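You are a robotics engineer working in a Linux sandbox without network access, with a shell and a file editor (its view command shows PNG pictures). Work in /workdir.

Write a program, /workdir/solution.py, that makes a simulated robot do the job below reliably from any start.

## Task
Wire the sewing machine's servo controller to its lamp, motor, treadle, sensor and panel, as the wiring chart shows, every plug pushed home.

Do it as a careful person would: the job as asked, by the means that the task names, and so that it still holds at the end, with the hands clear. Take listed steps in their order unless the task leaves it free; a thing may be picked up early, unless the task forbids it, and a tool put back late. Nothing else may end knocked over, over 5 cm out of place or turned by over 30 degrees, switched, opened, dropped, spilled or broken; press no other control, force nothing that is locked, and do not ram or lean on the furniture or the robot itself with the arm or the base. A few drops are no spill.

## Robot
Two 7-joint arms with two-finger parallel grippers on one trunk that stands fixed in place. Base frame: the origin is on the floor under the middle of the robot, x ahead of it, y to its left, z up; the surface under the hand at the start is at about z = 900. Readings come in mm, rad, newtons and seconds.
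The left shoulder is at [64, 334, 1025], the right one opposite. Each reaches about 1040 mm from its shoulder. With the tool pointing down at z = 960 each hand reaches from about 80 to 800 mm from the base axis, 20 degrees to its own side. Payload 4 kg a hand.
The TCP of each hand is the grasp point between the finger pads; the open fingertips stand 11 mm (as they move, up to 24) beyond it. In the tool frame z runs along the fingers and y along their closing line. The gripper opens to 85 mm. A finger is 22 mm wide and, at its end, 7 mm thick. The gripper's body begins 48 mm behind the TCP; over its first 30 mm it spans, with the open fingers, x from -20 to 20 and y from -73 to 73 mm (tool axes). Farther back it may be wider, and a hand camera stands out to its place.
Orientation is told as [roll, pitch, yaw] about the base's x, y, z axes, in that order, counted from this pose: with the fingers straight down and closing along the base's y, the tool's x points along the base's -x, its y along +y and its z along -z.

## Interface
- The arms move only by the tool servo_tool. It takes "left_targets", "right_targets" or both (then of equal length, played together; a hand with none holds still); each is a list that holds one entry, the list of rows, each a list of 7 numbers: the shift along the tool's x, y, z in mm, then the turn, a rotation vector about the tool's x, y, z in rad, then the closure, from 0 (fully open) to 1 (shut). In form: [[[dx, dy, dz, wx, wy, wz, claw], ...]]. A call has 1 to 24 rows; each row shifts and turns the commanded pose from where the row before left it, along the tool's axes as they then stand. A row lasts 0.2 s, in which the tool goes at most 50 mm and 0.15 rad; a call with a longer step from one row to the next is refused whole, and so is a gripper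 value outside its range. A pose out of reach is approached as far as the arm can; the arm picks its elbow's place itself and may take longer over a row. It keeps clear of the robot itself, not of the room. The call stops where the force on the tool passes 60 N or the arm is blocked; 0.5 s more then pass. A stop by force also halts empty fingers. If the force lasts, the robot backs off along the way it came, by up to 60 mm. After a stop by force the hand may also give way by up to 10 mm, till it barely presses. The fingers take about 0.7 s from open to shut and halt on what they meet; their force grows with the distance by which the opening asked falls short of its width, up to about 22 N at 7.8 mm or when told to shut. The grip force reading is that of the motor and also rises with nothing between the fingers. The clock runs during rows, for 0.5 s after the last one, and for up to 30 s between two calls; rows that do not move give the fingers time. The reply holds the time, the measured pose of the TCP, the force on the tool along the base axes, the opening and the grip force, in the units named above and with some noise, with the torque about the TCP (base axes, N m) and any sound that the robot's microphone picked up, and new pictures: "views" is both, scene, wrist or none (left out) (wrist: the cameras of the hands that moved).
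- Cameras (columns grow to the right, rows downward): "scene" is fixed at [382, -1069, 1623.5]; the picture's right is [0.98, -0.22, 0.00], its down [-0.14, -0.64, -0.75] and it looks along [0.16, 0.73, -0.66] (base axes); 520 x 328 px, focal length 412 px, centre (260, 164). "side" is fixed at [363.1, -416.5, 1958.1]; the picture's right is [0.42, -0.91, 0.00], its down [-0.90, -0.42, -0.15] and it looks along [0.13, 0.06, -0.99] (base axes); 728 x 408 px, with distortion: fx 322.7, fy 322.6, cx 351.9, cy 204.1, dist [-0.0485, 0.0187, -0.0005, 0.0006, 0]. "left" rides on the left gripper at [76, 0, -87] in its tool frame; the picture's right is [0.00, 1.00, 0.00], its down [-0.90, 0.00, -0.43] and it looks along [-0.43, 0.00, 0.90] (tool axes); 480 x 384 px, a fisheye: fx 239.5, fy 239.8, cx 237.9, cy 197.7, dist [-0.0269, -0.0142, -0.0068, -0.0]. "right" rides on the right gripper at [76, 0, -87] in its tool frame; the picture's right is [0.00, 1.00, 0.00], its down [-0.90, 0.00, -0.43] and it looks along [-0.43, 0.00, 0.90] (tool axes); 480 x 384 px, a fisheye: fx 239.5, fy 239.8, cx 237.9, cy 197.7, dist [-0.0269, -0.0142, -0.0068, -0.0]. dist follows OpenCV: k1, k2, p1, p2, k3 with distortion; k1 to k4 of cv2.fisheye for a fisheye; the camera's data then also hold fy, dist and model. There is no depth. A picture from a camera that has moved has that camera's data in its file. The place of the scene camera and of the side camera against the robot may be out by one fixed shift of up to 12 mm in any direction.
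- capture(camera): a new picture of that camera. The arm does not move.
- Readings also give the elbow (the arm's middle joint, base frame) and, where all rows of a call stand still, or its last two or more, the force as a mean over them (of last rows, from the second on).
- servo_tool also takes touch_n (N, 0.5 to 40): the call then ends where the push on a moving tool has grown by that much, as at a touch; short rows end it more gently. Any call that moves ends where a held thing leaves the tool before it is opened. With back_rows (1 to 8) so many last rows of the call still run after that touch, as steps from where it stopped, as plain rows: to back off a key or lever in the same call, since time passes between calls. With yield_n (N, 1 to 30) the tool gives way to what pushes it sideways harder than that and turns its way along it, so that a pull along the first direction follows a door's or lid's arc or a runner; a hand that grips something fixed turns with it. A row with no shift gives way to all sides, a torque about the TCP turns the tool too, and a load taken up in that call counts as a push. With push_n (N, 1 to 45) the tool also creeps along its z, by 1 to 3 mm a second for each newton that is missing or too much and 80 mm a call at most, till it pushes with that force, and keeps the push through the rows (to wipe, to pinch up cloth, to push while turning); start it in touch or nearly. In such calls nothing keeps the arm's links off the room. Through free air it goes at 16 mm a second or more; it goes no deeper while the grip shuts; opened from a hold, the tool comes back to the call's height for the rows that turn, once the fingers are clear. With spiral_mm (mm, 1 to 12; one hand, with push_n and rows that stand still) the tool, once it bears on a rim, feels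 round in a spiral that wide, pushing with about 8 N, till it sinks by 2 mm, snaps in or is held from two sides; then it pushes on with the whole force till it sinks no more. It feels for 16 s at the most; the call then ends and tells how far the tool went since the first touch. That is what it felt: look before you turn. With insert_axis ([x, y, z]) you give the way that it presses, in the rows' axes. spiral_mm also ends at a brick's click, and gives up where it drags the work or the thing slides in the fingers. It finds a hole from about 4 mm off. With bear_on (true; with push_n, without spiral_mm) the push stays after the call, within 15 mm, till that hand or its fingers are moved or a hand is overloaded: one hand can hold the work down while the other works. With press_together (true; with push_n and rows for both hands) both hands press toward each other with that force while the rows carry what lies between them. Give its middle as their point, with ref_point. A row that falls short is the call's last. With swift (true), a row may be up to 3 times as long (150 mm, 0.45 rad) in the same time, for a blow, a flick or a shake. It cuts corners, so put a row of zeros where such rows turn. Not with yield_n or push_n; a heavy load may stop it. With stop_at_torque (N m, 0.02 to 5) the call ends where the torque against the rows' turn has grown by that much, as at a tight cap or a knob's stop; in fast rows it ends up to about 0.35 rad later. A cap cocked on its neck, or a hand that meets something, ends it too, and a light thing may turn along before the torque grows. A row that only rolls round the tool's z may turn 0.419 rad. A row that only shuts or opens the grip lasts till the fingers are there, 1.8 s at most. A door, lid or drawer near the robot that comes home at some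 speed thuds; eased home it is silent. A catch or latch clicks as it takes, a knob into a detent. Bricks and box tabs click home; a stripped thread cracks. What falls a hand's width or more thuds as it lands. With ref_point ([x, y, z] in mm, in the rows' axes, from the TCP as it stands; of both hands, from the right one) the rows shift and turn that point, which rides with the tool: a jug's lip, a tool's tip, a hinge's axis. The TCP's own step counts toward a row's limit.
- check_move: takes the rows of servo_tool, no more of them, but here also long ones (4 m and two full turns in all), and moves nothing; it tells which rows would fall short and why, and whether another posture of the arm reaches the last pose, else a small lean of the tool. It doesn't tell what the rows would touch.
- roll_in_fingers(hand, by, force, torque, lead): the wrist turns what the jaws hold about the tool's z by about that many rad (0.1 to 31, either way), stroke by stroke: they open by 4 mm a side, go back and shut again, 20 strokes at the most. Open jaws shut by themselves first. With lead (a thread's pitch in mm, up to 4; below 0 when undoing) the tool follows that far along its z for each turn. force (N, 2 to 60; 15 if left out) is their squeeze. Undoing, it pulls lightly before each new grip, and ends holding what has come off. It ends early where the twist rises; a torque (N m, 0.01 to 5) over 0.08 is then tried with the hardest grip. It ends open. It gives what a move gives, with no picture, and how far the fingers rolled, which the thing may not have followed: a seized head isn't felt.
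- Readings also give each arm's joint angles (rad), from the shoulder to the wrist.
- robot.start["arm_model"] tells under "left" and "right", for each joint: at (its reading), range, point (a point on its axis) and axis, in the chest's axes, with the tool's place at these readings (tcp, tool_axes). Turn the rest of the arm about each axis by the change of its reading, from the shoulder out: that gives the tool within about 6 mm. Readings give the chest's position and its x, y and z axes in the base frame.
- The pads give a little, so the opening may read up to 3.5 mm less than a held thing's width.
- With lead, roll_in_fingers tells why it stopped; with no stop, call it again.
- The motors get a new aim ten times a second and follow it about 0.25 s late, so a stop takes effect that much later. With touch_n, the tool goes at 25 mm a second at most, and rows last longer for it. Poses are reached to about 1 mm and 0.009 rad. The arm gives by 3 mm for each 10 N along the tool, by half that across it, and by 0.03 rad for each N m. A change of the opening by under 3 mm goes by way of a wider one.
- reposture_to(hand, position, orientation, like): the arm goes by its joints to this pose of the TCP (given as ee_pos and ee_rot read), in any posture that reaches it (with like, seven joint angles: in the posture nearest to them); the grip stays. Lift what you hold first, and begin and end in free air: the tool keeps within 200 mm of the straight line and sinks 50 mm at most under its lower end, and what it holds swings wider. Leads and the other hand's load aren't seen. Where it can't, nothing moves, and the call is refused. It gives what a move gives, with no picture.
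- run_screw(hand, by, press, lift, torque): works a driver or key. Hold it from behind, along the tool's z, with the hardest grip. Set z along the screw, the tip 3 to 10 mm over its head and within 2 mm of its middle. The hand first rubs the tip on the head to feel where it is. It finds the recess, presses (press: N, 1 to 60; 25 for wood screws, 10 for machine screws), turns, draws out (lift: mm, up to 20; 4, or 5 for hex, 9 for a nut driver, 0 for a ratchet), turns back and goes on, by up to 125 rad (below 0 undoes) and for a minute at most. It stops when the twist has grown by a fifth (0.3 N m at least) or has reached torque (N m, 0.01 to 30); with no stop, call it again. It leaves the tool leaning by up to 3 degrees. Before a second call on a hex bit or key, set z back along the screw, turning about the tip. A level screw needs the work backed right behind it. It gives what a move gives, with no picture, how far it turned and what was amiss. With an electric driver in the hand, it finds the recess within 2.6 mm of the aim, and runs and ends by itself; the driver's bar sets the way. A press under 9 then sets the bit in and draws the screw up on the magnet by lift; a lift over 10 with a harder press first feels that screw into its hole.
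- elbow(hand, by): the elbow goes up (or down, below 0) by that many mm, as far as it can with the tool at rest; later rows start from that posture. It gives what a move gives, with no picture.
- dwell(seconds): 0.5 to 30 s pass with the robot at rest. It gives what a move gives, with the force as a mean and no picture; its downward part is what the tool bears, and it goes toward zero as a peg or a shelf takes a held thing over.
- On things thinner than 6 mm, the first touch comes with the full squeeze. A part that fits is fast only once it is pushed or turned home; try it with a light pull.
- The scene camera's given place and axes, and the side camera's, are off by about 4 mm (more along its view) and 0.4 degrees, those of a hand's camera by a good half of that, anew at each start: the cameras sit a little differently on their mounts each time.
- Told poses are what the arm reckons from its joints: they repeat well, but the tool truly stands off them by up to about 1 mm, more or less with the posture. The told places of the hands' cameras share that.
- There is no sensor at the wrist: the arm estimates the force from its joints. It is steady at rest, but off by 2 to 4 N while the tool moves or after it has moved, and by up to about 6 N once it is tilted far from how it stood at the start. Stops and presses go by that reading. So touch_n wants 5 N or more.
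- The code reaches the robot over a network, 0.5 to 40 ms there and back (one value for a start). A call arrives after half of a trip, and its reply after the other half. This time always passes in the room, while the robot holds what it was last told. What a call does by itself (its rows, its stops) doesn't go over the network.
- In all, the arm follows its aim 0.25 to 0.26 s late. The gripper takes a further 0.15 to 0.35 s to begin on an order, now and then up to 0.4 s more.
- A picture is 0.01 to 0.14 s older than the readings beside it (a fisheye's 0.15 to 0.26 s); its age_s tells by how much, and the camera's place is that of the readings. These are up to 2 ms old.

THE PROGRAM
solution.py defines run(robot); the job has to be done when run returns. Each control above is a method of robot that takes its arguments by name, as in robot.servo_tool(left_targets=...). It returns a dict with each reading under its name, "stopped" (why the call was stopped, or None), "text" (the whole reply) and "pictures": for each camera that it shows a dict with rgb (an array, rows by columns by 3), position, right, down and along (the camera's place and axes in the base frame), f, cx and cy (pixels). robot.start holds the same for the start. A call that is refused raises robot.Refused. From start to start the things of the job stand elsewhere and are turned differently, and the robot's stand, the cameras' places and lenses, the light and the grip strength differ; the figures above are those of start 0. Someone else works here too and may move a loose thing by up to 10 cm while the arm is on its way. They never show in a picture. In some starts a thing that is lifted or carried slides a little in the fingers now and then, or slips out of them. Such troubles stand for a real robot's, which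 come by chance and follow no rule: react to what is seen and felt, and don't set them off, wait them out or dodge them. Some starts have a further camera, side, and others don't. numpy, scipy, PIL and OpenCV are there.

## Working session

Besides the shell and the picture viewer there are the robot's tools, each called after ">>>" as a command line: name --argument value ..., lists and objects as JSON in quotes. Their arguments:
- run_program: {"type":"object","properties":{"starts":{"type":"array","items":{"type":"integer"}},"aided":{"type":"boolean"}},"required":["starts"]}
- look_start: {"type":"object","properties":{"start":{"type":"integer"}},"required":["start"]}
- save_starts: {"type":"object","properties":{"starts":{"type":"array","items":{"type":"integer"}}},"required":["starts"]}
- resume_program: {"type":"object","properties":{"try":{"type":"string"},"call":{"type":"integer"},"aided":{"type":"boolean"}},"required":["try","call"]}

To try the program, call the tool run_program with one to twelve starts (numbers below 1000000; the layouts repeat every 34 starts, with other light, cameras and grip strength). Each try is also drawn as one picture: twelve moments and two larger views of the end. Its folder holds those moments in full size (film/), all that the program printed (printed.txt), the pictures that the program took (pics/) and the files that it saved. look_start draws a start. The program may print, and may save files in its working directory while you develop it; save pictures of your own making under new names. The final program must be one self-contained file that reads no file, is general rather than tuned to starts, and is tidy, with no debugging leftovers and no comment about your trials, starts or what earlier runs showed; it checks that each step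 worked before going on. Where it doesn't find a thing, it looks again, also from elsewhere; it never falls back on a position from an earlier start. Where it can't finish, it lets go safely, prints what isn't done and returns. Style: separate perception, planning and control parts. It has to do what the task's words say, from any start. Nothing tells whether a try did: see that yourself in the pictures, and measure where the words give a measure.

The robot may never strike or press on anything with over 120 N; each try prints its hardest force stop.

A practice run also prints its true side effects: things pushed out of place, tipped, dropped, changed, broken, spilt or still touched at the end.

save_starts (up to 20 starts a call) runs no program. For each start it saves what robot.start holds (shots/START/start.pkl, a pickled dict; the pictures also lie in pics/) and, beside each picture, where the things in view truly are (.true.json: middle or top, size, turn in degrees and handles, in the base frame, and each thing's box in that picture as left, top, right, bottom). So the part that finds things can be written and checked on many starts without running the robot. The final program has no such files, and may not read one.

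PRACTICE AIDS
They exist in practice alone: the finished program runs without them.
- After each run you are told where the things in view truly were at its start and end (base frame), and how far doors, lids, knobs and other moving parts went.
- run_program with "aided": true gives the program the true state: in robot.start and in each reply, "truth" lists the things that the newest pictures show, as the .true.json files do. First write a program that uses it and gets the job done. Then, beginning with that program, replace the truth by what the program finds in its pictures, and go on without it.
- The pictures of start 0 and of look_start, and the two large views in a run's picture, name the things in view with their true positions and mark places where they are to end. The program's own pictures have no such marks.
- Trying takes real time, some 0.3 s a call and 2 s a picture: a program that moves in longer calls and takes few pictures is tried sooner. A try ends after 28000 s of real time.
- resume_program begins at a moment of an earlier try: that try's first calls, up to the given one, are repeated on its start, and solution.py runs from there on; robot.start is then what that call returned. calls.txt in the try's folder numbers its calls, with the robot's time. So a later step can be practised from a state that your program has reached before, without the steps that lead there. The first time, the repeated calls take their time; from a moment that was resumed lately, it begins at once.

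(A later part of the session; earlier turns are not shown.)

```bash
cd /workdir && sed -n 1,520p src/b_perception.py
```

```text
# ======================================================================================
# Perception
# ======================================================================================

class Camera:
    """The hand's fisheye at one place. mount is its shift and turn against the told place."""

    def __init__(self, picture, mount):
        u, _, vt = np.linalg.svd(np.array([picture["right"], picture["down"], picture["along"]]))
        told = u @ vt
        self.origin = np.asarray(picture["position"], float) + mount[:3] @ told
        self.axes = turn(mount[3:]).T @ told
        self.focal = np.array([picture["f"], picture.get("fy", picture["f"])])
        self.centre = np.array([picture["cx"], picture["cy"]])
        self.dist = np.asarray(picture["dist"], float)

    def project(self, points):
        q = (points - self.origin) @ self.axes.T
        radius = np.hypot(q[..., 0], q[..., 1]) + 1e-9
        angle = np.arctan2(radius, q[..., 2])
        bent = angle * np.polyval([*self.dist[3::-1], 1.0], angle ** 2)
        bent = np.where(angle < 1.3, bent, 10.0)
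        return q[..., :2] * (bent / radius)[..., None] * self.focal + self.centre

    def shows(self, pixels, margin=0.0):
        """Which pixels lie in the part of the picture that the fingers never cover."""
        off = (pixels - self.centre) / self.focal
        return ((np.linalg.norm(off, axis=-1) < 0.98 - margin) & (off[..., 1] < 0.08 - margin)
                & (pixels[..., 1] > 1 + margin * self.focal[1]))


def pixels_at(image, uv, outside=0.0, how=cv2.INTER_LINEAR):
    """Samples an image at an array of pixel positions of any shape."""
    flat = np.asarray(uv, np.float32).reshape(-1, 2)
    padded = np.resize(flat, (len(flat) // 512 + 1, 512, 2))
    values = cv2.remap(image, padded, None, how, borderValue=outside)
    return values.ravel()[:len(flat)].reshape(uv.shape[:-1])


class View(Camera):
    """A picture, split into grey and the strength of each lead colour."""

    def __init__(self, picture, mount):
        super().__init__(picture, mount)
        self.picture = picture
        rgb = np.asarray(picture["rgb"], np.float32)
        high, low = rgb.max(-1), rgb.min(-1)
        neutral = rgb[(high > 55) & (high < 215) & (high - low < 0.3 * high)]
        if len(neutral) > 100:
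            rgb = rgb / np.median(neutral / neutral.mean(-1, keepdims=True), axis=0)
        self.grey = rgb.mean(-1)
        a = rgb[..., 0] - 0.5 * (rgb[..., 1] + rgb[..., 2])
        b = 0.866 * (rgb[..., 1] - rgb[..., 2])
        chroma, hue = np.hypot(a, b), np.degrees(np.arctan2(b, a))
        vivid = np.clip((chroma / (rgb.max(-1) + 15.0) - 0.17) / 0.16, 0, 1)
        self.strength, self.mask = {}, {}
        for colour, (middle, tolerance) in COLOURS.items():
            off = np.abs((hue - middle + 180.0) % 360.0 - 180.0)
            near = np.clip((1.25 - off / tolerance) * 2.0, 0, 1)
            along = chroma * np.cos(np.radians(off))
            self.strength[colour] = (along * np.maximum(near, 1 - vivid)).astype(np.float32)
            self.mask[colour] = (vivid * near).astype(np.float32)
        self.coloured = vivid.astype(np.float32)
        self.foreign = {colour: self.coloured - mask for colour, mask in self.mask.items()}

    def sample(self, image, points, outside=0.0, how=cv2.INTER_LINEAR):
        return pixels_at(image, self.project(points), outside, how)


# ---------------------------------------------------------------- sockets and calibration

@dataclass
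class Row:
    """The plane of the fronts. Its origin is port 3; its axes point inward, left and up."""
    origin: np.ndarray
    yaw: float = 0.0

    @property
    def axes(self):
        return heading_axes(self.yaw)

    @property
    def table_z(self):
        return self.origin[2] - SOCKET_HEIGHT

    def point(self, before, left, above=0.0):
        return self.origin + self.axes @ np.array([-before, left, above], float)

    def mouth(self, socket):
        return self.point(0.0, socket.left)

    def seated(self, socket, colour=""):
        """A plug that is home in the socket."""
        return Plug(colour, self.point(BODY[0], socket.left), self.axes)

    def could_be_seated(self, plug):
        return min(np.linalg.norm(self.seated(socket).centre - plug.centre) for socket in SOCKETS) < 18

    def place_of(self, points):
        """(before, left, above) of points; the inverse of point()."""
        return (points - self.origin) @ self.axes * np.array([-1.0, 1.0, 1.0])


def hole_distance(connector, u, v):
    if connector.is_round:
        return np.hypot(u, v) - connector.width / 2
    return np.maximum(np.abs(u) - connector.width / 2, np.abs(v) - connector.height / 2)


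def best_match(image, template):
    """The best normalised correlation and its (column, row), finer than a pixel."""
    grain = np.random.default_rng(0).normal(0, 0.003 * np.abs(image).mean() + 1e-4, image.shape)
    score = cv2.matchTemplate((image + grain).astype(np.float32), template.astype(np.float32),
                              cv2.TM_CCOEFF_NORMED)
    i, j = np.unravel_index(score.argmax(), score.shape)
    if not (0 < i < score.shape[0] - 1 and 0 < j < score.shape[1] - 1):
        return 0.0, np.array([j, i], float)
    peak = [0.5 * (a - c) / min(a - 2 * b + c, -1e-9)
            for a, b, c in (score[i, j - 1:j + 2], score[i - 1:i + 2, j])]
    return float(score[i, j]), np.array([j, i]) + peak


def find_row(view):
    """Sweeps an upright plane through the picture for the five numbered ports."""
    step = 1.5
    u = np.arange(-108, 108.1, step)[None, :]
    v = np.arange(28, -14.1, -step)[:, None]
    template = np.ones((v.size, u.size))
    for port in PORTS:
        template -= np.clip(0.8 - hole_distance(port.connector, u + port.left, v) / step, 0, 1)
        digit = np.maximum(np.abs(u + port.left) - 3, np.abs(v - 19) - 5)
        template -= 0.5 * np.clip(0.5 - digit / step, 0, 1)
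    template = cv2.GaussianBlur(template, (0, 0), 1.0)
    ys = view.origin[1] + np.arange(400, -400, -step)
    zs = TABLE_Z + SOCKET_HEIGHT + np.arange(43, -30, -step)
    best, origin = 0.0, None
    for x in view.origin[0] + np.arange(100, 520, 4.0):
        image = view.sample(view.grey, plane_grid([x, 0, 0], [0, 1, 0], UP, ys, zs))
        image = cv2.GaussianBlur(image, (0, 0), 0.7)
        image = (image + 8) / (cv2.GaussianBlur(image, (0, 0), 6) + 8)
        score, (j, i) = best_match(image, template)
        if score > best:
            best, origin = score, np.array([x, ys[0] - j * step - 108, zs[0] - i * step - 28])
    return Row(origin) if best > 0.75 else None


def find_socket(view, row, socket, reach, half_size=(12.0, 8.5)):
    """Where the socket's mouth shows in the row's plane, or None."""
    step = 0.25
    mouth = row.mouth(socket)
    blur = 0.75 * np.linalg.norm(mouth - view.origin) / view.focal[0]
    u, v = (np.arange(-h, h + 0.01, step) for h in half_size)
    distance = hole_distance(socket.connector, u[None, :], v[:, None])
    hole = np.clip(0.5 - (distance - 0.4) / step, 0, 1)
    rim = np.clip(0.5 - (distance - 1.2) / step, 0, 1) - hole
    template = rim - 0.15 * hole if socket.on_black else -hole - 0.25 * rim
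    template = cv2.GaussianBlur(template, (0, 0), blur / step)
    columns, rows = (np.arange(-h - reach, h + reach + 0.01, step) for h in half_size)
    points = plane_grid(mouth, -row.axes[:, 1], -UP, columns, rows)
    score, at = best_match(view.sample(view.grey, points, how=cv2.INTER_CUBIC), template)
    find_socket.score = score  #DBG
    if score < (0.6 if socket.on_black else 0.88):
        return None
    shift = at * step - reach
    return mouth - shift[0] * row.axes[:, 1] - shift[1] * UP


def calibrate(pictures, row):
    """Fits the row's place and the camera's mount to the sockets in the pictures.

    Returns both, and the sockets that were seen.
    """
    def misses(x):
        trial = Row(x[6:9], x[9])
        out = [x[:6] / [1.5, 1.5, 4.0, 0.004, 0.004, 0.004],
               [(trial.table_z - TABLE_Z) / 0.7, trial.yaw / 0.05]]
        for picture, sockets, pixels in sightings:
            mouths = np.array([trial.mouth(s) for s in sockets])
            out.append((Camera(picture, x[:6]).project(mouths) - pixels).ravel() / 0.4)
        return np.concatenate(out)

    mount = np.zeros(6)
    for reach in (9.0, 4.0, 3.0):
        sightings = []
        for picture in pictures:
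            view = View(picture, mount)
            found = {}
            for socket in SOCKETS:
                sight = row.mouth(socket) - view.origin
                if np.linalg.norm(sight) < 330 and unit(sight) @ row.axes[:, 0] > 0.55:
                    mouth = find_socket(view, row, socket, reach)
                    if mouth is not None:
                        found[socket] = view.project(mouth)
            if found:
                sightings.append((picture, list(found), np.array(list(found.values()))))
        fit = least_squares(misses, np.r_[mount, row.origin, row.yaw], loss="soft_l1",
                            x_scale=[1, 1, 1, 0.005, 0.005, 0.005, 1, 1, 1, 0.005])
        mount, row = fit.x[:6], Row(fit.x[6:9], fit.x[9])
    say("calib", mount[:3], np.degrees(mount[3:]), row, "rms", 0.4 * np.sqrt(np.mean(fit.fun[8:] ** 2)), [len(s[1]) for s in sightings])  #DBG
    return row, mount, {socket for _, sockets, _ in sightings for socket in sockets}


def read_chart(view, row):
    """The colours of the chart's five lines from the top down, or None."""
    points = plane_grid(row.point(-230, 0), -row.axes[:, 1], UP,
                        np.arange(-220, 280, 2.0), np.arange(380, 10, -2.0))
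    lines = {}
    for colour in COLOURS:
        bars = cv2.GaussianBlur(cv2.blur(view.sample(view.mask[colour], points), (75, 5)), (0, 0), 2.0)
        _, strength, _, lines[colour] = cv2.minMaxLoc(bars)
        if strength < 0.06:
            return None
    order = sorted(lines, key=lambda colour: lines[colour][1])
    sideways, gaps = np.diff([lines[colour] for colour in order], axis=0).T
    return order if gaps.min() > 0.6 * gaps.max() and np.abs(sideways).max() < 30 else None


# ---------------------------------------------------------------- plugs

@dataclass
class Plug:
    colour: str
    centre: np.ndarray
    axes: np.ndarray
    support: float = 0.0    # the share of its outline that the picture confirms

    @property
    def heading(self):
        return math.atan2(self.axes[1, 0], self.axes[0, 0])

    @property
    def on_edge(self):
        return abs(self.axes[2, 1]) > abs(self.axes[2, 2])

    def point(self, along):
        return self.centre + along * self.axes[:, 0]

    def moved(self, change):
        """Shifted by change[:3] and turned by change[3:], both along its own axes."""
        return Plug(self.colour, self.centre + self.axes @ change[:3], self.axes @ turn(change[3:]))

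    def reversed(self):
        return Plug(self.colour, self.centre, self.axes * [-1, -1, 1])


def lying_plug(colour, xy, heading, table_z, on_edge=False):
    axes = heading_axes(heading) @ turn([math.pi / 2 * on_edge, 0, 0])
    return Plug(colour, np.array([xy[0], xy[1], table_z + BODY[1 if on_edge else 2]]), axes)


CORNERS = np.array(list(itertools.product((-1, 1), repeat=3))) * (BODY_OUTLINE - BODY_ROUNDING)
WIDE_REACHES = (7.0, 5.0, 3.0, 2.0, 2.0)    # how many pixels each round of a fit searches for edges


def outline(view, plug):
    """Points of the plug's outline in its own axes, their outward normals, and which are sleeve."""
    eye = (view.origin - plug.centre) @ plug.axes
    forward = unit(-eye)
    side = unit(np.cross(forward, np.eye(3)[np.abs(forward).argmin()]))

    def flat(points):
        rays = points - eye
        seen = np.stack([rays @ side, rays @ np.cross(forward, side)], -1)
        return (seen / (rays @ forward)[:, None] * np.linalg.norm(eye)).astype(np.float32)

    hull = CORNERS[cv2.convexHull(flat(CORNERS), returnPoints=False)[:, 0]]
    points, normals = [], []
    for a, b in zip(hull, np.roll(hull, -1, axis=0)):
        normal = unit(np.cross(a - eye, b - eye))
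        normal *= np.sign(normal @ a)
        count = max(1, round(np.linalg.norm(np.diff(flat(np.array([a, b])), axis=0)) / 1.2))
        shares = (np.arange(count)[:, None] + 0.5) / count
        points.append(a + shares * (b - a) + BODY_ROUNDING * normal)
        normals.append(np.tile(normal, (count, 1)))
    points, normals = np.concatenate(points), np.concatenate(normals)

    tail = np.linspace(SLEEVE_ENDS[0], SLEEVE_ENDS[1] - 10, 25)[:, None] * [1.0, 0, 0]
    radii = np.interp(-tail[:, 0], -SLEEVE_ENDS, SLEEVE_RADII)
    gaps = np.linalg.norm(flat(points)[:, None] - flat(tail)[None], axis=-1) - radii
    free = gaps.min(axis=1) > 1.5
    points, normals = points[free], normals[free]

    normal = unit(np.cross(eye, [1.0, 0, 0]))
    sleeve_normals = np.repeat([normal, -normal], 13, axis=0)
    sleeve = np.tile(tail[:13], (2, 1)) + np.tile(radii[:13], 2)[:, None] * sleeve_normals
    shown = np.array([cv2.pointPolygonTest(flat(hull), (float(u), float(v)), True)
                      for u, v in flat(sleeve)]) < -BODY_ROUNDING - 1.5
    return (np.concatenate([points, sleeve[shown]]), np.concatenate([normals, sleeve_normals[shown]]),
            np.arange(len(points) + shown.sum()) >= len(points))


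def likeness(views, plug):
    """How well the plug's colour fills its outline and stops there, and goes on as a cable behind it."""
    scores = []
    for view in views:
        mask = view.mask[plug.colour]
        points, normals, is_sleeve = outline(view, plug)
        inside, outside = (plug.centre + (points + d * normals) @ plug.axes.T for d in (-2.0, 3.0))
        weights = 1.0 + 1.5 * is_sleeve
        bare = weights * (1 - view.sample(view.foreign[plug.colour], inside))
        contrast = (view.sample(mask, inside) - view.sample(mask, outside)) @ bare
        behind = plug.centre + box_grid([-32, -36, -40, -44], range(-4, 5, 2), [-1.5]) @ plug.axes.T
        cable = view.sample(mask, behind).reshape(4, -1).max(axis=1).mean()
        scores.append(contrast / max(bare.sum(), 0.7 * weights.sum()) + 0.25 * cable)
    return np.mean(scores)


def is_solid(view, plug):
    """Whether the plug's colour, or a lead that lies over it, fills its body."""
    inside = plug.centre + box_grid(range(-12, 13, 2), range(-6, 7, 2), (-4, 4)) @ plug.axes.T
    return (view.sample(view.mask[plug.colour], inside).mean() > 0.4
            and view.sample(view.coloured, inside).mean() > 0.9)


def edge_offsets(view, colour, pixels, normals, reach):
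    """How far out along each normal the colour ends, in pixels, and where another lead hides that.

    The offset is nan where no edge is seen.
    """
    steps = np.arange(-reach - 2.0, reach + 2.01, 0.5)
    lines = pixels[:, None] + steps[None, :, None] * normals[:, None]
    profile = pixels_at(view.strength[colour], lines)
    fall = ndimage.gaussian_filter1d(-profile, 1.2, axis=1, order=1, mode="nearest")
    k = (fall * (1 - 0.4 * np.abs(steps) / reach))[:, 4:-4].argmax(axis=1) + 4
    i = np.arange(len(pixels))
    a, b, c = fall[i, k - 1], fall[i, k], fall[i, k + 1]
    offsets = steps[k] + np.clip(0.25 * (a - c) / np.minimum(a - 2 * b + c, -1e-6), -0.5, 0.5)
    inside = pixels_at(view.mask[colour], lines[i, k - 4])
    beside = np.stack([lines[i, k + 4], pixels - 1.5 * normals, pixels + 1.5 * normals])
    is_hidden = pixels_at(view.foreign[colour], beside).max(axis=0) > 0.5
    is_edge = (inside > 0.6) & (profile[i, k + 4] < 0.55 * profile[i, k - 4]) & ~is_hidden
    return np.where(is_edge, offsets, np.nan), is_hidden


def fit_plug(views, guess, spread, reaches=(5.0, 3.0, 2.0, 2.0)):
    """Moves the plug's model onto its outline in the views.

    spread is how far the guess may be off, along and about the plug's own axes.
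    """
    spread = np.asarray(spread, float)
    change = np.zeros(6)
    plug = guess
    for reach in reaches:
        rows, edges = [], []
        for view in views:
            points, normals, _ = outline(view, plug)

            def seen(pose, local):
                return view.project(pose.centre + local @ pose.axes.T)

            pixels = seen(plug, points)
            outward = unit(seen(plug, points + 0.5 * normals) - pixels)
            edges.append(edge_offsets(view, plug.colour, pixels, outward, reach))
            rows.append(np.stack([((seen(guess.moved(change + d), points) - pixels) * outward).sum(-1)
                                  for d in np.eye(6) * 1e-3], -1) * 1e3)
        rows, (offsets, is_hidden) = np.concatenate(rows), map(np.concatenate, zip(*edges))
        found = np.isfinite(offsets)
        if found.sum() < 8:
            return Plug(guess.colour, guess.centre, guess.axes)
        rows, left, step = rows[found], offsets[found], np.zeros(6)
        for _ in range(4):
            weights = 1 / (1 + ((left - rows @ step) / (0.25 * reach)) ** 2) ** 2 / 0.7 ** 2
            step = np.linalg.solve(rows.T * weights @ rows + np.diag(spread ** -2.0),
                                   rows.T * weights @ left - change / spread ** 2)
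        change += step
        plug = guess.moved(change)
    plug.support = float(np.mean(np.abs(left - rows @ step) < 0.8) * found.mean() / max(0.65, 1 - is_hidden.mean()))
    plug.res = left - rows @ step  #DBG
    return plug


def fit_lying_plug(views, guess):
    spread = [5, 0.3, 5, 0.01, 0.3, 0.01] if guess.on_edge else [5, 5, 0.3, 0.01, 0.01, 0.3]
    return fit_plug(views, guess, spread, WIDE_REACHES)


def fit_raised_plug(views, guess):
    """A plug that rests on other cables, at any height and slant."""
    return fit_plug(views, guess, [5, 5, 6, 0.3, 0.25, 0.25], WIDE_REACHES)


def disc_mean(image, radius):
    disc = cv2.getStructuringElement(cv2.MORPH_ELLIPSE, (2 * radius + 1,) * 2).astype(np.float32)
    return cv2.filter2D(image, -1, disc / disc.sum(), borderType=cv2.BORDER_CONSTANT)


def best_fit(views, fits):
    """The most credible of these plugs. In doubt, that which points toward the fronts."""
    return max(fits, key=lambda plug: plug.support + likeness(views, plug) + 0.04 * plug.axes[0, 0])


def plug_behind(view, colour, point, table_z):
    """The plug that the view shows at this point of the table, or None."""
    toward_eye = (view.origin - point) / (view.origin - point)[2]
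    for rise, fit in ((0, fit_lying_plug), (18, fit_raised_plug), (38, fit_raised_plug)):
        trials = [lying_plug(colour, point + rise * toward_eye, heading, table_z + rise)
                  for heading in np.radians(np.arange(0, 360, 20))]
        trials.sort(key=lambda plug: -likeness([view], plug))
        plug = best_fit([view], [fit([view], trial) for trial in trials[:4]])
        plug = best_fit([view], [plug, fit([view], plug.reversed())])
        if plug.support > (0.75 if rise else 0.5) and likeness([view], plug) > 0.6 and is_solid(view, plug):
            return plug
    return None


def find_lying_plugs(view, row, colours):
    """The plugs of these colours that lie loose in this view."""
    step = 2.0
    points = plane_grid(row.point(0, 0, BODY[2] - SOCKET_HEIGHT), row.axes[:, 1], -row.axes[:, 0],
                        np.arange(-600, 380, step), np.arange(-10, 400, step))
    pixels = view.project(points)
    distance = np.linalg.norm(points - view.origin, axis=-1)
    in_range = (distance < 450) & (row.place_of(points)[..., 0] > 8) & view.shows(pixels, 18 / distance)
    plugs = []
    for colour in colours:
        mask, foreign = (pixels_at(image[colour], pixels) for image in (view.mask, view.foreign))
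        fill = cv2.GaussianBlur(disc_mean(mask, 5) / np.maximum(1 - disc_mean(foreign, 5), 0.6), (0, 0), 2.5)
        peaks = ((fill == ndimage.maximum_filter(fill, 11)) & (fill > 0.42) & in_range
                 & (disc_mean(mask, 18) < 0.55))
        plugs += [plug_behind(view, colour, point, row.table_z) for point in points[peaks]]
    return [plug for plug in plugs if plug and not row.could_be_seated(plug)]


def locate_plug(views, guesses, table_z):
    """One plug in several views. It may lie flat or on its edge, or rest on other cables."""
    plug = best_fit(views, [fit_lying_plug(views, guess) for guess in guesses])
    if plug.support < 0.6:
        others = [fit_lying_plug(views, lying_plug(plug.colour, plug.centre, plug.heading, table_z, True))]
        others += [fit_raised_plug(views, guess) for guess in guesses]
        others += [fit_raised_plug(views, plug.moved(np.array([0, 0, up, roll, 0, 0])))
                   for up, roll in ((4, 0), (12, 0), (25, 0), (4, 0.6), (4, -0.6))]
        other = max(others, key=lambda fit: fit.support)
        if other.support > plug.support + 0.15:
            plug = other
    return fit_plug(views[-1:], plug, [1, 1, 0.2, 0.01, 0.01, 0.03], reaches=(2.5, 2.0))


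def fit_held_plug(view, guess):
    """The plug between the fingers, which may have slid or swung from where it was."""
    snug = [1.5, 1.0, 1.2, 0.02, 0.05, 0.03]
    plug = fit_plug([view], guess, snug)
    if plug.support > 0.8 and np.linalg.norm(plug.point(25) - guess.point(25)) < 1.5:
        return plug
    fits = [fit_plug([view], guess.moved(np.array([along, 0, up, 0, pitch, 0])), [6, 1, 6, 0.02, 0.3, 0.03])
            for along, up, pitch in itertools.product((0, -7, 7), (0, -6), (0, -0.35, 0.35))]
    best = max(fits, key=lambda fit: fit.support)
    return best if best.support > plug.support + 0.03 else plug


def fit_seated_plug(view, home):
    """The plug in a socket, which may have been drawn partly out."""
    fits = [fit_plug([view], home.moved(np.array([-out, 0, 0, 0, 0, 0])), [4, 2, 0.4, 0.02, 0.03, 0.08])
            for out in (0, 5, 10)]
    return max(fits, key=lambda fit: fit.support)


def sits_like(plug, other, depth, angle):
    """Whether a seated plug is no farther out than the other, and no more askew."""
    return (other.centre - plug.centre) @ other.axes[:, 0] < depth and abs(plug.heading - other.heading) < angle


def is_cable_caught(view, plug):
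    """Whether another lead runs along the top of the held plug, between the fingers."""
    top = plug.centre + box_grid(np.arange(-6, 14), np.arange(-8, 9), [BODY[2]]) @ plug.axes.T
    covered = view.sample(view.foreign[plug.colour], top).reshape(20, -1) > 0.7
    is_cable_caught.share = np.mean(covered.sum(axis=1) > 1)  #DBG
    return np.mean(covered.sum(axis=1) > 1) > 0.75


def clutter(views, spot):
    """The share of the table round a spot that leads cover; the spot's own lead counts for less."""
    points = spot.centre + box_grid(np.arange(-36, 37, 4), np.arange(-28, 29, 4), [0]) @ spot.axes.T
    return np.mean([np.where(view.shows(view.project(points)),
                             view.sample(view.coloured, points) - 0.6 * view.sample(view.mask[spot.colour], points), 0.2)
                    for view in views])


def silhouette(view, plug):
    """A mask of the plug's body and sleeve, a little larger than they are."""
    mask = np.zeros(view.grey.shape, np.uint8)
    body = box_grid(*[(-half, half) for half in BODY + 1.2])
    sleeve = np.concatenate([box_grid([end], (-r, r), (-r, r)) for end, r in zip(SLEEVE_ENDS, SLEEVE_RADII + 1)])
    for part in (body, sleeve):
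        pixels = view.project(plug.centre + part @ plug.axes.T).round().astype(np.int32)
        cv2.fillConvexPoly(mask, cv2.convexHull(pixels), 1)
    return mask


def trace_tail(views, plug, table_z):
    """The first 80 mm of a lying plug's cable, or as much as is seen, as points 4 mm apart."""
    lengths = np.arange(2, 80, 4.0)
    bends = np.linspace(-0.026, 0.026, 27)
    near, far = (bend.reshape(-1, 1) for bend in np.meshgrid(bends, bends))
    headings = plug.heading + near * np.minimum(lengths, 36) + far * np.maximum(lengths - 36, 0)
    tails = plug.point(SLEEVE_ENDS[1]) - np.cumsum(
        4.0 * np.stack([np.cos(headings), np.sin(headings), 0 * headings], -1), axis=1)
    tails[..., 2] = np.interp(lengths, [0, 50], [plug.point(SLEEVE_ENDS[1])[2], table_z + 3])
    seen = sum(view.sample(cv2.GaussianBlur(view.mask[plug.colour] + 0.4 * view.foreign[plug.colour],
                                            (0, 0), 1.5), tails) for view in views)
    best = np.argmax(seen.mean(axis=1) - 4.0 * (np.abs(near) + np.abs(far - near)).ravel())
    return tails[best, :1 + np.argmax(np.cumsum(seen[best] - 0.5))]


def find_cables(views, plug, tail, table_z):
    """Points round a lying plug where the views agree on a lead, leaving out the plug and its tail."""
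    local = box_grid(np.arange(-140, 64, 2), np.arange(-64, 65, 2), np.arange(3, 58, 2))
    points = np.array([*plug.centre[:2], table_z]) + local @ heading_axes(plug.heading).T
    is_tail = KDTree(np.vstack([tail, plug.point(-24)])).query(points, distance_upper_bound=13.0)[0] < 13.0
    sightings = {colour: np.zeros(len(points), int) for colour in COLOURS}
    possible = np.ones(len(points), bool)
    for view in views:
        pixels = view.project(points)
        telling = view.shows(pixels)
        on_plug = pixels_at(silhouette(view, plug), pixels) > 0
        possible &= ~telling | on_plug | (pixels_at(view.coloured, pixels) > 0.5)
        for colour in COLOURS:
            seen = telling & (pixels_at(view.mask[colour], pixels) > 0.5)
            sightings[colour] += seen & ~(on_plug | is_tail) if colour == plug.colour else seen
    return points[possible & (np.max(list(sightings.values()), axis=0) >= 2)]
```

```bash
cd /workdir && sed -n 520,600p src/b_perception.py && cat src/c_planning.py
```

```text
# ---------------------------------------------------------------- how the leads lie across each other

class TableMap:
    """The lead colours on the table, 1 mm to a pixel, each place as the nearest view shows it."""

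    def __init__(self, views, row):
        self.corner = row.origin[:2] - [390, 470]
        points = plane_grid([*self.corner, row.table_z + 3], [1, 0, 0], [0, 1, 0], range(390), range(860))
        self.mask = {colour: np.zeros(points.shape[:2], np.float32) for colour in COLOURS}
        nearest = np.full(points.shape[:2], np.inf)
        for view in views:
            pixels, distance = view.project(points), np.linalg.norm(points - view.origin, axis=-1)
            is_nearer = view.shows(pixels) & (distance < nearest)
            nearest[is_nearer] = distance[is_nearer]
            for colour, mask in self.mask.items():
                mask[is_nearer] = pixels_at(view.mask[colour], pixels[is_nearer])
        self.mask = {colour: cv2.GaussianBlur(mask, (0, 0), 1.3) for colour, mask in self.mask.items()}

    def at(self, colour, xy):
        return pixels_at(self.mask[colour], xy - self.corner)

    def trace(self, plug):
        """Follows a lead from this plug to its other end; returns how well that went, and the course."""
        looks = 0.6 * self.mask[plug.colour] + 0.4 * np.minimum(sum(self.mask.values()), 1)
        bends = np.linspace(-0.24, 0.24, 9)
        courses = np.array([[plug.point(along)[:2] for along in np.arange(BODY[0], SLEEVE_ENDS[1] - 1, -4)]])
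        headings, scores = np.array([plug.heading]), np.zeros(1)
        for _ in range(courses.shape[1] - 1 + round(CABLE_LENGTH / 4)):
            headings = headings[:, None] + bends
            ends = courses[:, -1:] - 4 * np.stack([np.cos(headings), np.sin(headings)], -1)
            scores = (scores[:, None] + pixels_at(looks, ends - self.corner) - 6 * bends ** 2).ravel()
            headings, ends, order = headings.ravel(), ends.reshape(-1, 2), np.argsort(-scores)
            cells = np.column_stack([ends / 1.5, headings / 0.1]).round()[order]
            kept = order[np.sort(np.unique(cells, axis=0, return_index=True)[1])[:500]]
            courses = np.concatenate([courses[kept // len(bends)], ends[kept, None]], axis=1)
            headings, scores = headings[kept], scores[kept]
        return scores[0], courses[0]


@dataclass
class Crossing:
    """A place where one lead lies over another."""
    upper: str
    lower: str
    point: np.ndarray
    twist: float        # +1 or -1 by its handedness, less where it is not clear which lead is on top


def trace_leads(views, row, plugs):
    """The course of each lead from plug to plug, as points 4 mm apart, and where leads cross."""
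    table = TableMap(views, row)
    courses = {colour: max((table.trace(plug) for plug in plugs if plug.colour == colour), key=lambda t: t[0])[1]
               for colour in {plug.colour for plug in plugs}}
    crossings = []
    for one, other in itertools.combinations(sorted(courses), 2):
        a, b = (courses[colour] @ [1, 1j] for colour in (one, other))
        step_a, step_b, gap = np.diff(a)[:, None], np.diff(b)[None], b[None, :-1] - a[:-1, None]
        area = (step_a.conj() * step_b).imag + 1e-9
        share_a, share_b = ((gap.conj() * step).imag / area for step in (step_b, step_a))
        for i, j in np.argwhere((share_a >= 0) & (share_a < 1) & (share_b >= 0) & (share_b < 1)):
            point = courses[one][i] + share_a[i, j] * (courses[one][i + 1] - courses[one][i])
            on_top = np.clip(2.5 * (table.at(one, point) - table.at(other, point)), -1, 1)
            upper, lower = (one, other) if on_top > 0 else (other, one)
            crossings.append(Crossing(upper, lower, point, on_top * np.sign(area[i, j])))
    return courses, crossings


# ======================================================================================
# Planning
# ======================================================================================

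GRIP_DEPTH = 21.0               # from the TCP to the grip point, near the ends of the shut fingers
LEAN = math.radians(20)         # fingers toward the fronts, so that the wrist stays clear of them
POINTING_DOWN = np.diag([-1.0, 1.0, -1.0])
NARROW_OPENING = 27.0
FINGER_HALF_WIDTH, FINGER_THICKNESS = 11.0, 7.0
# The room that the hand takes, as least and greatest x, y, z from the grip point.
HAND_BOXES = np.array([[[-12, -24, -40], [12, 24, 4]], [[-17, -45, -55], [17, 45, -40]],
                       [[-20, -53, -70], [20, 53, -55]], [[-22, -60, -82], [22, 60, -70]],
                       [[-22, -67, -110], [22, 67, -82]], [[-62, -45, -170], [45, 45, -103]],
                       [[50, -28, -140], [100, 28, -85]]])

GRIP_ALONG = -3.0               # where a plug is gripped, from the middle of its body
MAX_HEADING = 2.4               # how far the hand turns from pointing at the fronts

# Heights of the grip point over the table.
GRIP_HEIGHT = 8.7
HIGH_GRIP_HEIGHT = 11.5         # the fingertips pass over a cable that lies flat
SWEEP_HEIGHT = 24.0             # they pass over a plug
CARRY_HEIGHT = 68.0             # a held plug passes over the seated ones
TRAVEL_HEIGHT = 112.0

TRAVEL_BEFORE = 70.0            # from the fronts, when moving along them
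STANDOFF = 15.0                 # from a plug's tip to its socket, where the two are lined up


def hand_axes(heading, lean=LEAN):
    return heading_axes(heading) @ turn([0.0, -lean, 0.0]) @ POINTING_DOWN


def pose_for(held, centre, axes):
    """The grip point and the hand's axes that give the held plug this centre and these axes."""
    hand = axes @ held.axes.T
    return centre - hand @ held.centre, hand


def squared(held):
    """The held plug once the pads have centred it and turned it flat against them."""
    forward = unit(held.axes[:, 0] * [1, 0, 1])
    left = np.array([0.0, 1.0, 0.0])
    return Plug(held.colour, held.centre * [1, 0, 1], np.array([forward, left, np.cross(forward, left)]).T)


def wiring_from(colours):
    """The colour that each socket takes, from the colours of the chart's lines."""
    return {socket: colour for colour, *ends in zip(colours, PORTS, DEVICES) for socket in ends}


# ---------------------------------------------------------------- tangles

def plug_along(colour, course, index, table_z):
    """A plug that lies at this point of a course and points toward its start."""
    x, y = course[index - 3] - course[index + 3]
    return lying_plug(colour, course[index], math.atan2(y, x), table_z)


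def plan_unhooking(courses, crossings, table_z):
    """Where two leads are hooked into each other: a plug to lift over the other lead, and its new place.

    That undoes the crossing next to the plug and leaves the other lead on top. None if none are hooked.
    """
    moves = []
    for colour, other in itertools.permutations(courses, 2):
        shared = [crossing for crossing in crossings if {crossing.upper, crossing.lower} == {colour, other}]
        if abs(sum(crossing.twist for crossing in shared)) < 1.4:
            continue
        middle = (courses[other] + courses[other][::-1]) / 2
        for course in (courses[colour], courses[colour][::-1]):
            indices = KDTree(course).query([crossing.point for crossing in shared])[1]
            if shared[indices.argmin()].upper == colour:
                moves.append((indices.min(), plug_along(colour, course, 4, table_z),
                              plug_along(colour, middle, 18, table_z)))
    return min(moves, key=lambda move: move[0])[1:] if moves else None


def trapping_pairs(courses, crossings):
    """The (upper, lower) leads where a plug of the lower lies within the loop of the upper."""
    return {(crossing.upper, crossing.lower) for crossing in crossings for end in (4, -5)
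            if abs(crossing.twist) > 0.5 and cv2.pointPolygonTest(
                courses[crossing.upper].astype(np.float32), courses[crossing.lower][end].tolist(), True) > -6}


# ---------------------------------------------------------------- the order of the jobs

def cable_course(a, b):
    """Roughly how a cable runs between two plugs, seen from above."""
    t = np.linspace(0, 1, 40)[:, None]
    weights = np.hstack([(1 - t) ** 3, 3 * (1 - t) ** 2 * t, 3 * (1 - t) * t ** 2, t ** 3])
    tail = SLEEVE_ENDS[1]
    for reach in np.arange(20, CABLE_LENGTH, 10):
        course = weights @ [a.point(tail), a.point(tail - reach), b.point(tail - reach), b.point(tail)]
        if np.linalg.norm(np.diff(course, axis=0), axis=1).sum() > CABLE_LENGTH:
            break
    return course[:, :2]


def nearness(course, plug):
    """1 for a cable that runs over the plug, falling to 0 for one that is well clear of it."""
    distance = min(np.linalg.norm(course - plug.point(along)[:2], axis=1).min() for along in (-8, 15))
    return 1 / (1 + (distance / 28) ** 4)


def closeness(plug, row):
    """1 for a plug that lies close under the sockets, falling to 0 for one that lies in the open."""
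    return np.clip((90 - row.place_of(plug.centre)[0]) / 50, 0, 1)


def pair_up(plugs, sockets, row):
    """The plugs of one lead with its sockets, so that its two ends do not cross."""
    plugs = sorted(plugs, key=lambda plug: row.place_of(plug.centre)[1])
    pairings = [list(zip(plugs, chosen)) for chosen in itertools.combinations(
        sorted(sockets, key=lambda socket: socket.left), len(plugs))]
    return min(pairings, key=lambda pairs: sum(np.linalg.norm(p.centre - row.mouth(s)) for p, s in pairs))


def disturbance(job, other, row):
    """The harm that carrying out one (plug, socket) does to another plug that is still loose.

    A twin is dragged along, and its lead is twisted if the plug passes it. Another lead is
    pushed toward the fronts by a cable that is carried across it.
    """
    plug, socket = job
    left, other_left = row.place_of(np.array([plug.centre, other.centre]))[:, 1]
    if other.colour == plug.colour:
        spread = (socket.left - other_left) * np.sign(left - other_left)
        return abs(socket.left - left) / 500 + 4.0 * np.clip((45 - spread) / 60, 0, 1)
    within = min(other_left - min(left, socket.left), max(left, socket.left) - other_left)
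    return np.clip(0.5 + within / 50, 0, 1) * (0.5 + abs(socket.left - left) / 200) * (1 + closeness(other, row))


def next_job(plugs, wiring, done, row, traps, reluctance):
    """The first (plug, socket) of the order in which waiting plugs are least covered and disturbed.

    A trapped lead waits for the one on top of it, since it would hook round that if it were lifted.
    """
    jobs = [job for colour in COLOURS for job in pair_up(
        [plug for plug in plugs if plug.colour == colour],
        [socket for socket in wiring if wiring[socket] == colour and socket not in done], row)]
    leads = {colour: frozenset(k for k, (plug, _) in enumerate(jobs) if plug.colour == colour)
             for colour in COLOURS}
    harm = [[disturbance(job, other, row) + 10 * ((other.colour, job[0].colour) in traps) for other, _ in jobs]
            for job in jobs]

    @functools.cache
    def cover(colour, waiting):
        """How much a lead is in the way at each plug while these of its own plugs wait."""
        seated = [s for s in done if wiring[s] == colour] + [jobs[k][1] for k in leads[colour] - waiting]
        ends = [row.seated(socket) for socket in seated] + [jobs[k][0] for k in waiting]
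        if not seated or len(ends) < 2:
            return np.zeros(len(jobs))
        course = cable_course(*ends)
        covers = []
        for plug, _ in jobs:
            cable = nearness(course[:20] if plug.colour == colour else course, plug)
            above = sum(abs(socket.left - row.place_of(plug.centre)[1]) < 55 for socket in seated)
            covers.append(cable + 1.5 * closeness(plug, row) * (cable + above))
        return np.array(covers)

    def costs(waiting):
        covered = sum(cover(colour, waiting & leads[colour]) for colour in COLOURS)
        half_wired = sum(len(waiting & lead) == 1 for lead in leads.values())
        for k in waiting:
            rest = waiting - {k}
            yield covered[k] + sum(harm[k][other] for other in rest) + 0.15 * half_wired + least_cost(rest), k

    @functools.cache
    def least_cost(waiting):
        return min(costs(waiting))[0] if waiting else 0.0

    ranked = [(cost + reluctance(*jobs[k]), k) for cost, k in costs(frozenset(range(len(jobs))))]
    return jobs[min(ranked)[1]] if ranked else None


# ---------------------------------------------------------------- grasps

def fixed_things(row, done):
    """Points on the devices, on the lamp's neck and on the seated plugs."""
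    lefts = np.arange(-380, 335, 8)
    parts = [box_grid([3], lefts, np.arange(-47, 46, 7)), box_grid(np.arange(-60, 0, 10), lefts, [50]),
             box_grid([-45], lefts, np.arange(50, 250, 10)),
             box_grid([-20], DEVICES[0].left + np.arange(-30, 31, 10), np.arange(50, 250, 10))]
    parts += [box_grid([10, 20, 30], socket.left + np.array([-10, 0, 10]), [-8, 8]) for socket in done]
    parts += [box_grid([37, 44], [socket.left], [-3, 3]) for socket in done]
    return row.origin + (np.concatenate(parts) * [-1, 1, 1]) @ row.axes.T


def body_points(plugs):
    """Points on the tops of lying plugs."""
    top = box_grid(np.arange(-14, 15, 4), np.arange(-8, 9, 4), [6])
    return np.reshape([plug.centre + top @ plug.axes.T for plug in plugs], (-1, 3))


def hand_fits(point, axes, things):
    near = things[np.linalg.norm(things - point, axis=1) < 190]
    local = ((near - point) @ axes)[:, None]
    return not ((local > HAND_BOXES[:, 0]) & (local < HAND_BOXES[:, 1])).all(-1).any()


def can_push_home(held, home, things):
    """Whether the plug sits well enough in the fingers to be pushed to this pose."""
    along, _, up = -held.centre @ held.axes
    point, axes = pose_for(held, home.point(-3.0), home.axes)
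    return along > -17 and up < 9 and axes[2, 2] < -math.cos(LEAN + 0.45) and hand_fits(point, axes, things)


def finger_gap(cables, point, axes, opening):
    """How near the cables come to the fingers, or between them, as these come down lengthwise."""
    x, y = np.abs((cables - point) @ axes[:, :2]).T
    gaps = np.maximum(x - FINGER_HALF_WIDTH, y - opening / 2 - FINGER_THICKNESS)
    return np.partition(np.append(gaps, [20.0] * 3), 2)[2]


@dataclass
class Hold:
    """A place where the fingers can shut on a lead."""
    point: np.ndarray
    heading: float
    opening: float
    merit: float
    is_tug: bool            # it serves only to drag the plug into the open


@dataclass
class Grasp:
    """The fingers come down at the first point of the path and shut at its last."""
    hold: Hold
    axes: np.ndarray
    path: list
    merit: float = 0.0
    sweeps: bool = False    # they come down shut, push cables off sideways and open over the lead


def holds_on(plug, tail):
    """Holds on the plug's body, and for tugs also the wrong way round, on its sleeve and on its tail."""
    holds = [Hold(plug.point(GRIP_ALONG - back), plug.heading + skew + flip, NARROW_OPENING + 22 * abs(skew),
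                  -back / 5 - 6 * abs(skew) - 2 * flip, flip > 0)
             for back in (0, 5, 10) for skew in (0, 0.3, -0.3, 0.6, -0.6) for flip in (0, math.pi)]
    course = np.vstack([plug.point(-21), plug.point(-25), tail])
    for k in range(1, len(course) - 1, 3):
        x, y, _ = course[k - 1] - course[k + 1]
        holds += [Hold(course[k], math.atan2(y, x) + skew + flip, 20 + 25 * abs(skew),
                       -6.5 - k / 10 - 3 * abs(skew) - flip / 3, True)
                  for skew in (0, 0.4, -0.4, 0.8, -0.8) for flip in (0, math.pi)]
    return [hold for hold in holds if abs(wrapped(hold.heading)) < MAX_HEADING]


def best_grasp(hold, lean, cables, things, table_z):
    """The best way to a hold without getting a cable between the fingers, or None if there is no room.

    The fingers come straight down, or slide up along the lead, or sweep in from its side.
    """
    forward, left, _ = heading_axes(hold.heading).T
    axes = hand_axes(hold.heading, lean)
    floor = max(table_z, hold.point[2] - BODY[2])
    low, high = (np.append(hold.point[:2], floor + height) for height in (GRIP_HEIGHT, HIGH_GRIP_HEIGHT))
    over = hold.point + (SWEEP_HEIGHT - BODY[2]) * UP
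    is_bare = finger_gap(cables, high, axes, hold.opening) > 1.0
    grip = low if is_bare or hold.is_tug else high
    if not hand_fits(grip, axes, things):
        return None
    grasps = [Grasp(hold, axes, [grip], 1.0)]
    grasps += [Grasp(hold, axes, [high + d * forward, high, grip], -0.04 * max(-d, 2.5 * d))
               for d in range(-60, 31, 6) if d]
    grasps += [Grasp(hold, axes, [over + d * left, over, grip], -1.5 - 0.04 * abs(d), True)
               for d in range(-40, 41, 4)]
    raised = cables[cables[:, 2] > floor + 11]
    for grasp in grasps:
        gap = finger_gap(raised, grasp.path[0], axes, 0.0 if grasp.sweeps else hold.opening)
        grasp.merit += hold.merit + (min(gap, 5.0) if gap > 0.5 else gap / 2 - 7)
    grasps.sort(key=lambda grasp: -grasp.merit)
    return next(grasp for grasp in grasps if all(hand_fits(point, axes, things) for point in grasp.path))


def plan_grasp(plug, tail, cables, things, table_z, failures):
    """The best grasp of a lying plug, or None. After failures others get their turn, tugs among them."""
    lean = np.clip(LEAN + plug.axes[2, 0], 0.0, LEAN)
    grasps = [best_grasp(hold, lean, cables, things, table_z) for hold in holds_on(plug, tail)]
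    chance = np.random.default_rng(failures)
    return max(filter(None, grasps), default=None,
               key=lambda grasp: grasp.merit + chance.normal(0, min(0.6 * failures, 2.0))
               + 8 * (grasp.hold.is_tug and failures % 4 == 3))


def plan_exit(plug, grasp, cables, done, row):
    """Points along the table by which the gripped plug gets out from under cables and seated plugs."""
    forward, left, _ = heading_axes(grasp.hold.heading).T
    along, side, up = np.array([forward, left, UP]) @ (cables - plug.centre).T
    ahead = along[(np.abs(side) < 12) & (up > 3) & (along > (grasp.path[0] - plug.centre) @ forward) & (along < 33)]
    points = [grasp.path[-1] + 1.5 * UP - (36.0 - ahead.min() if len(ahead) > 2 else 0.0) * forward]
    before, place, above = row.place_of(points[0])
    if before < 76 and any(abs(socket.left - place) < 40 for socket in done):
        points.append(row.point(76, place, above))
    return [point for point in points if np.linalg.norm(point - grasp.path[-1]) > 3]


def plan_roll(point, axes, things, table_z, failures):
    """A pose of the hand that tips a plug, held on its edge, over to one side or the other."""
    point = np.append(point[:2], table_z + SWEEP_HEIGHT + 2)
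    forward = np.cross(axes[:, 1], UP)
    rolls = [turn(0.95 * side * (-1) ** failures * forward) @ axes for side in (1, -1)]
    return point, max(rolls, key=lambda rolled: hand_fits(point, rolled, things))


def plan_aside(views, plug, grasp, things, row):
    """A pose to which the hand can drag the plug, so that this lies clear and points at the fronts."""
    grip, heading = grasp.path[-1], wrapped(grasp.hold.heading)
    swing = np.clip(heading - plug.heading, -1.4, 1.4) - heading
    if np.linalg.norm(grip - plug.centre) > 30 and abs(plug.heading) < 1.4:
        swing = 0.0
    shifts = [reach * np.array([math.cos(angle), math.sin(angle), 0.0])
              for reach in (35, 55) for angle in np.radians(np.arange(0, 360, 20))]

    def drawback(shift):
        spot = lying_plug(plug.colour, plug.centre + shift, plug.heading + swing, row.table_z)
        before, left, _ = row.place_of(spot.centre)
        off_bench = max(0, before - 210, left - 320)
        return clutter(views, spot) + closeness(spot, row) + off_bench / 50 + np.linalg.norm(shift) / 1500

    for shift in sorted(shifts, key=drawback):
        if all(hand_fits(grip + share * shift, heading_axes(share * swing) @ grasp.axes, things)
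               for share in np.linspace(0.2, 1, 5)):
            return np.append((grip + shift)[:2], row.table_z + HIGH_GRIP_HEIGHT), heading_axes(swing) @ grasp.axes
    return grip - 45 * row.axes[:, 0] + 2 * UP, grasp.axes
```

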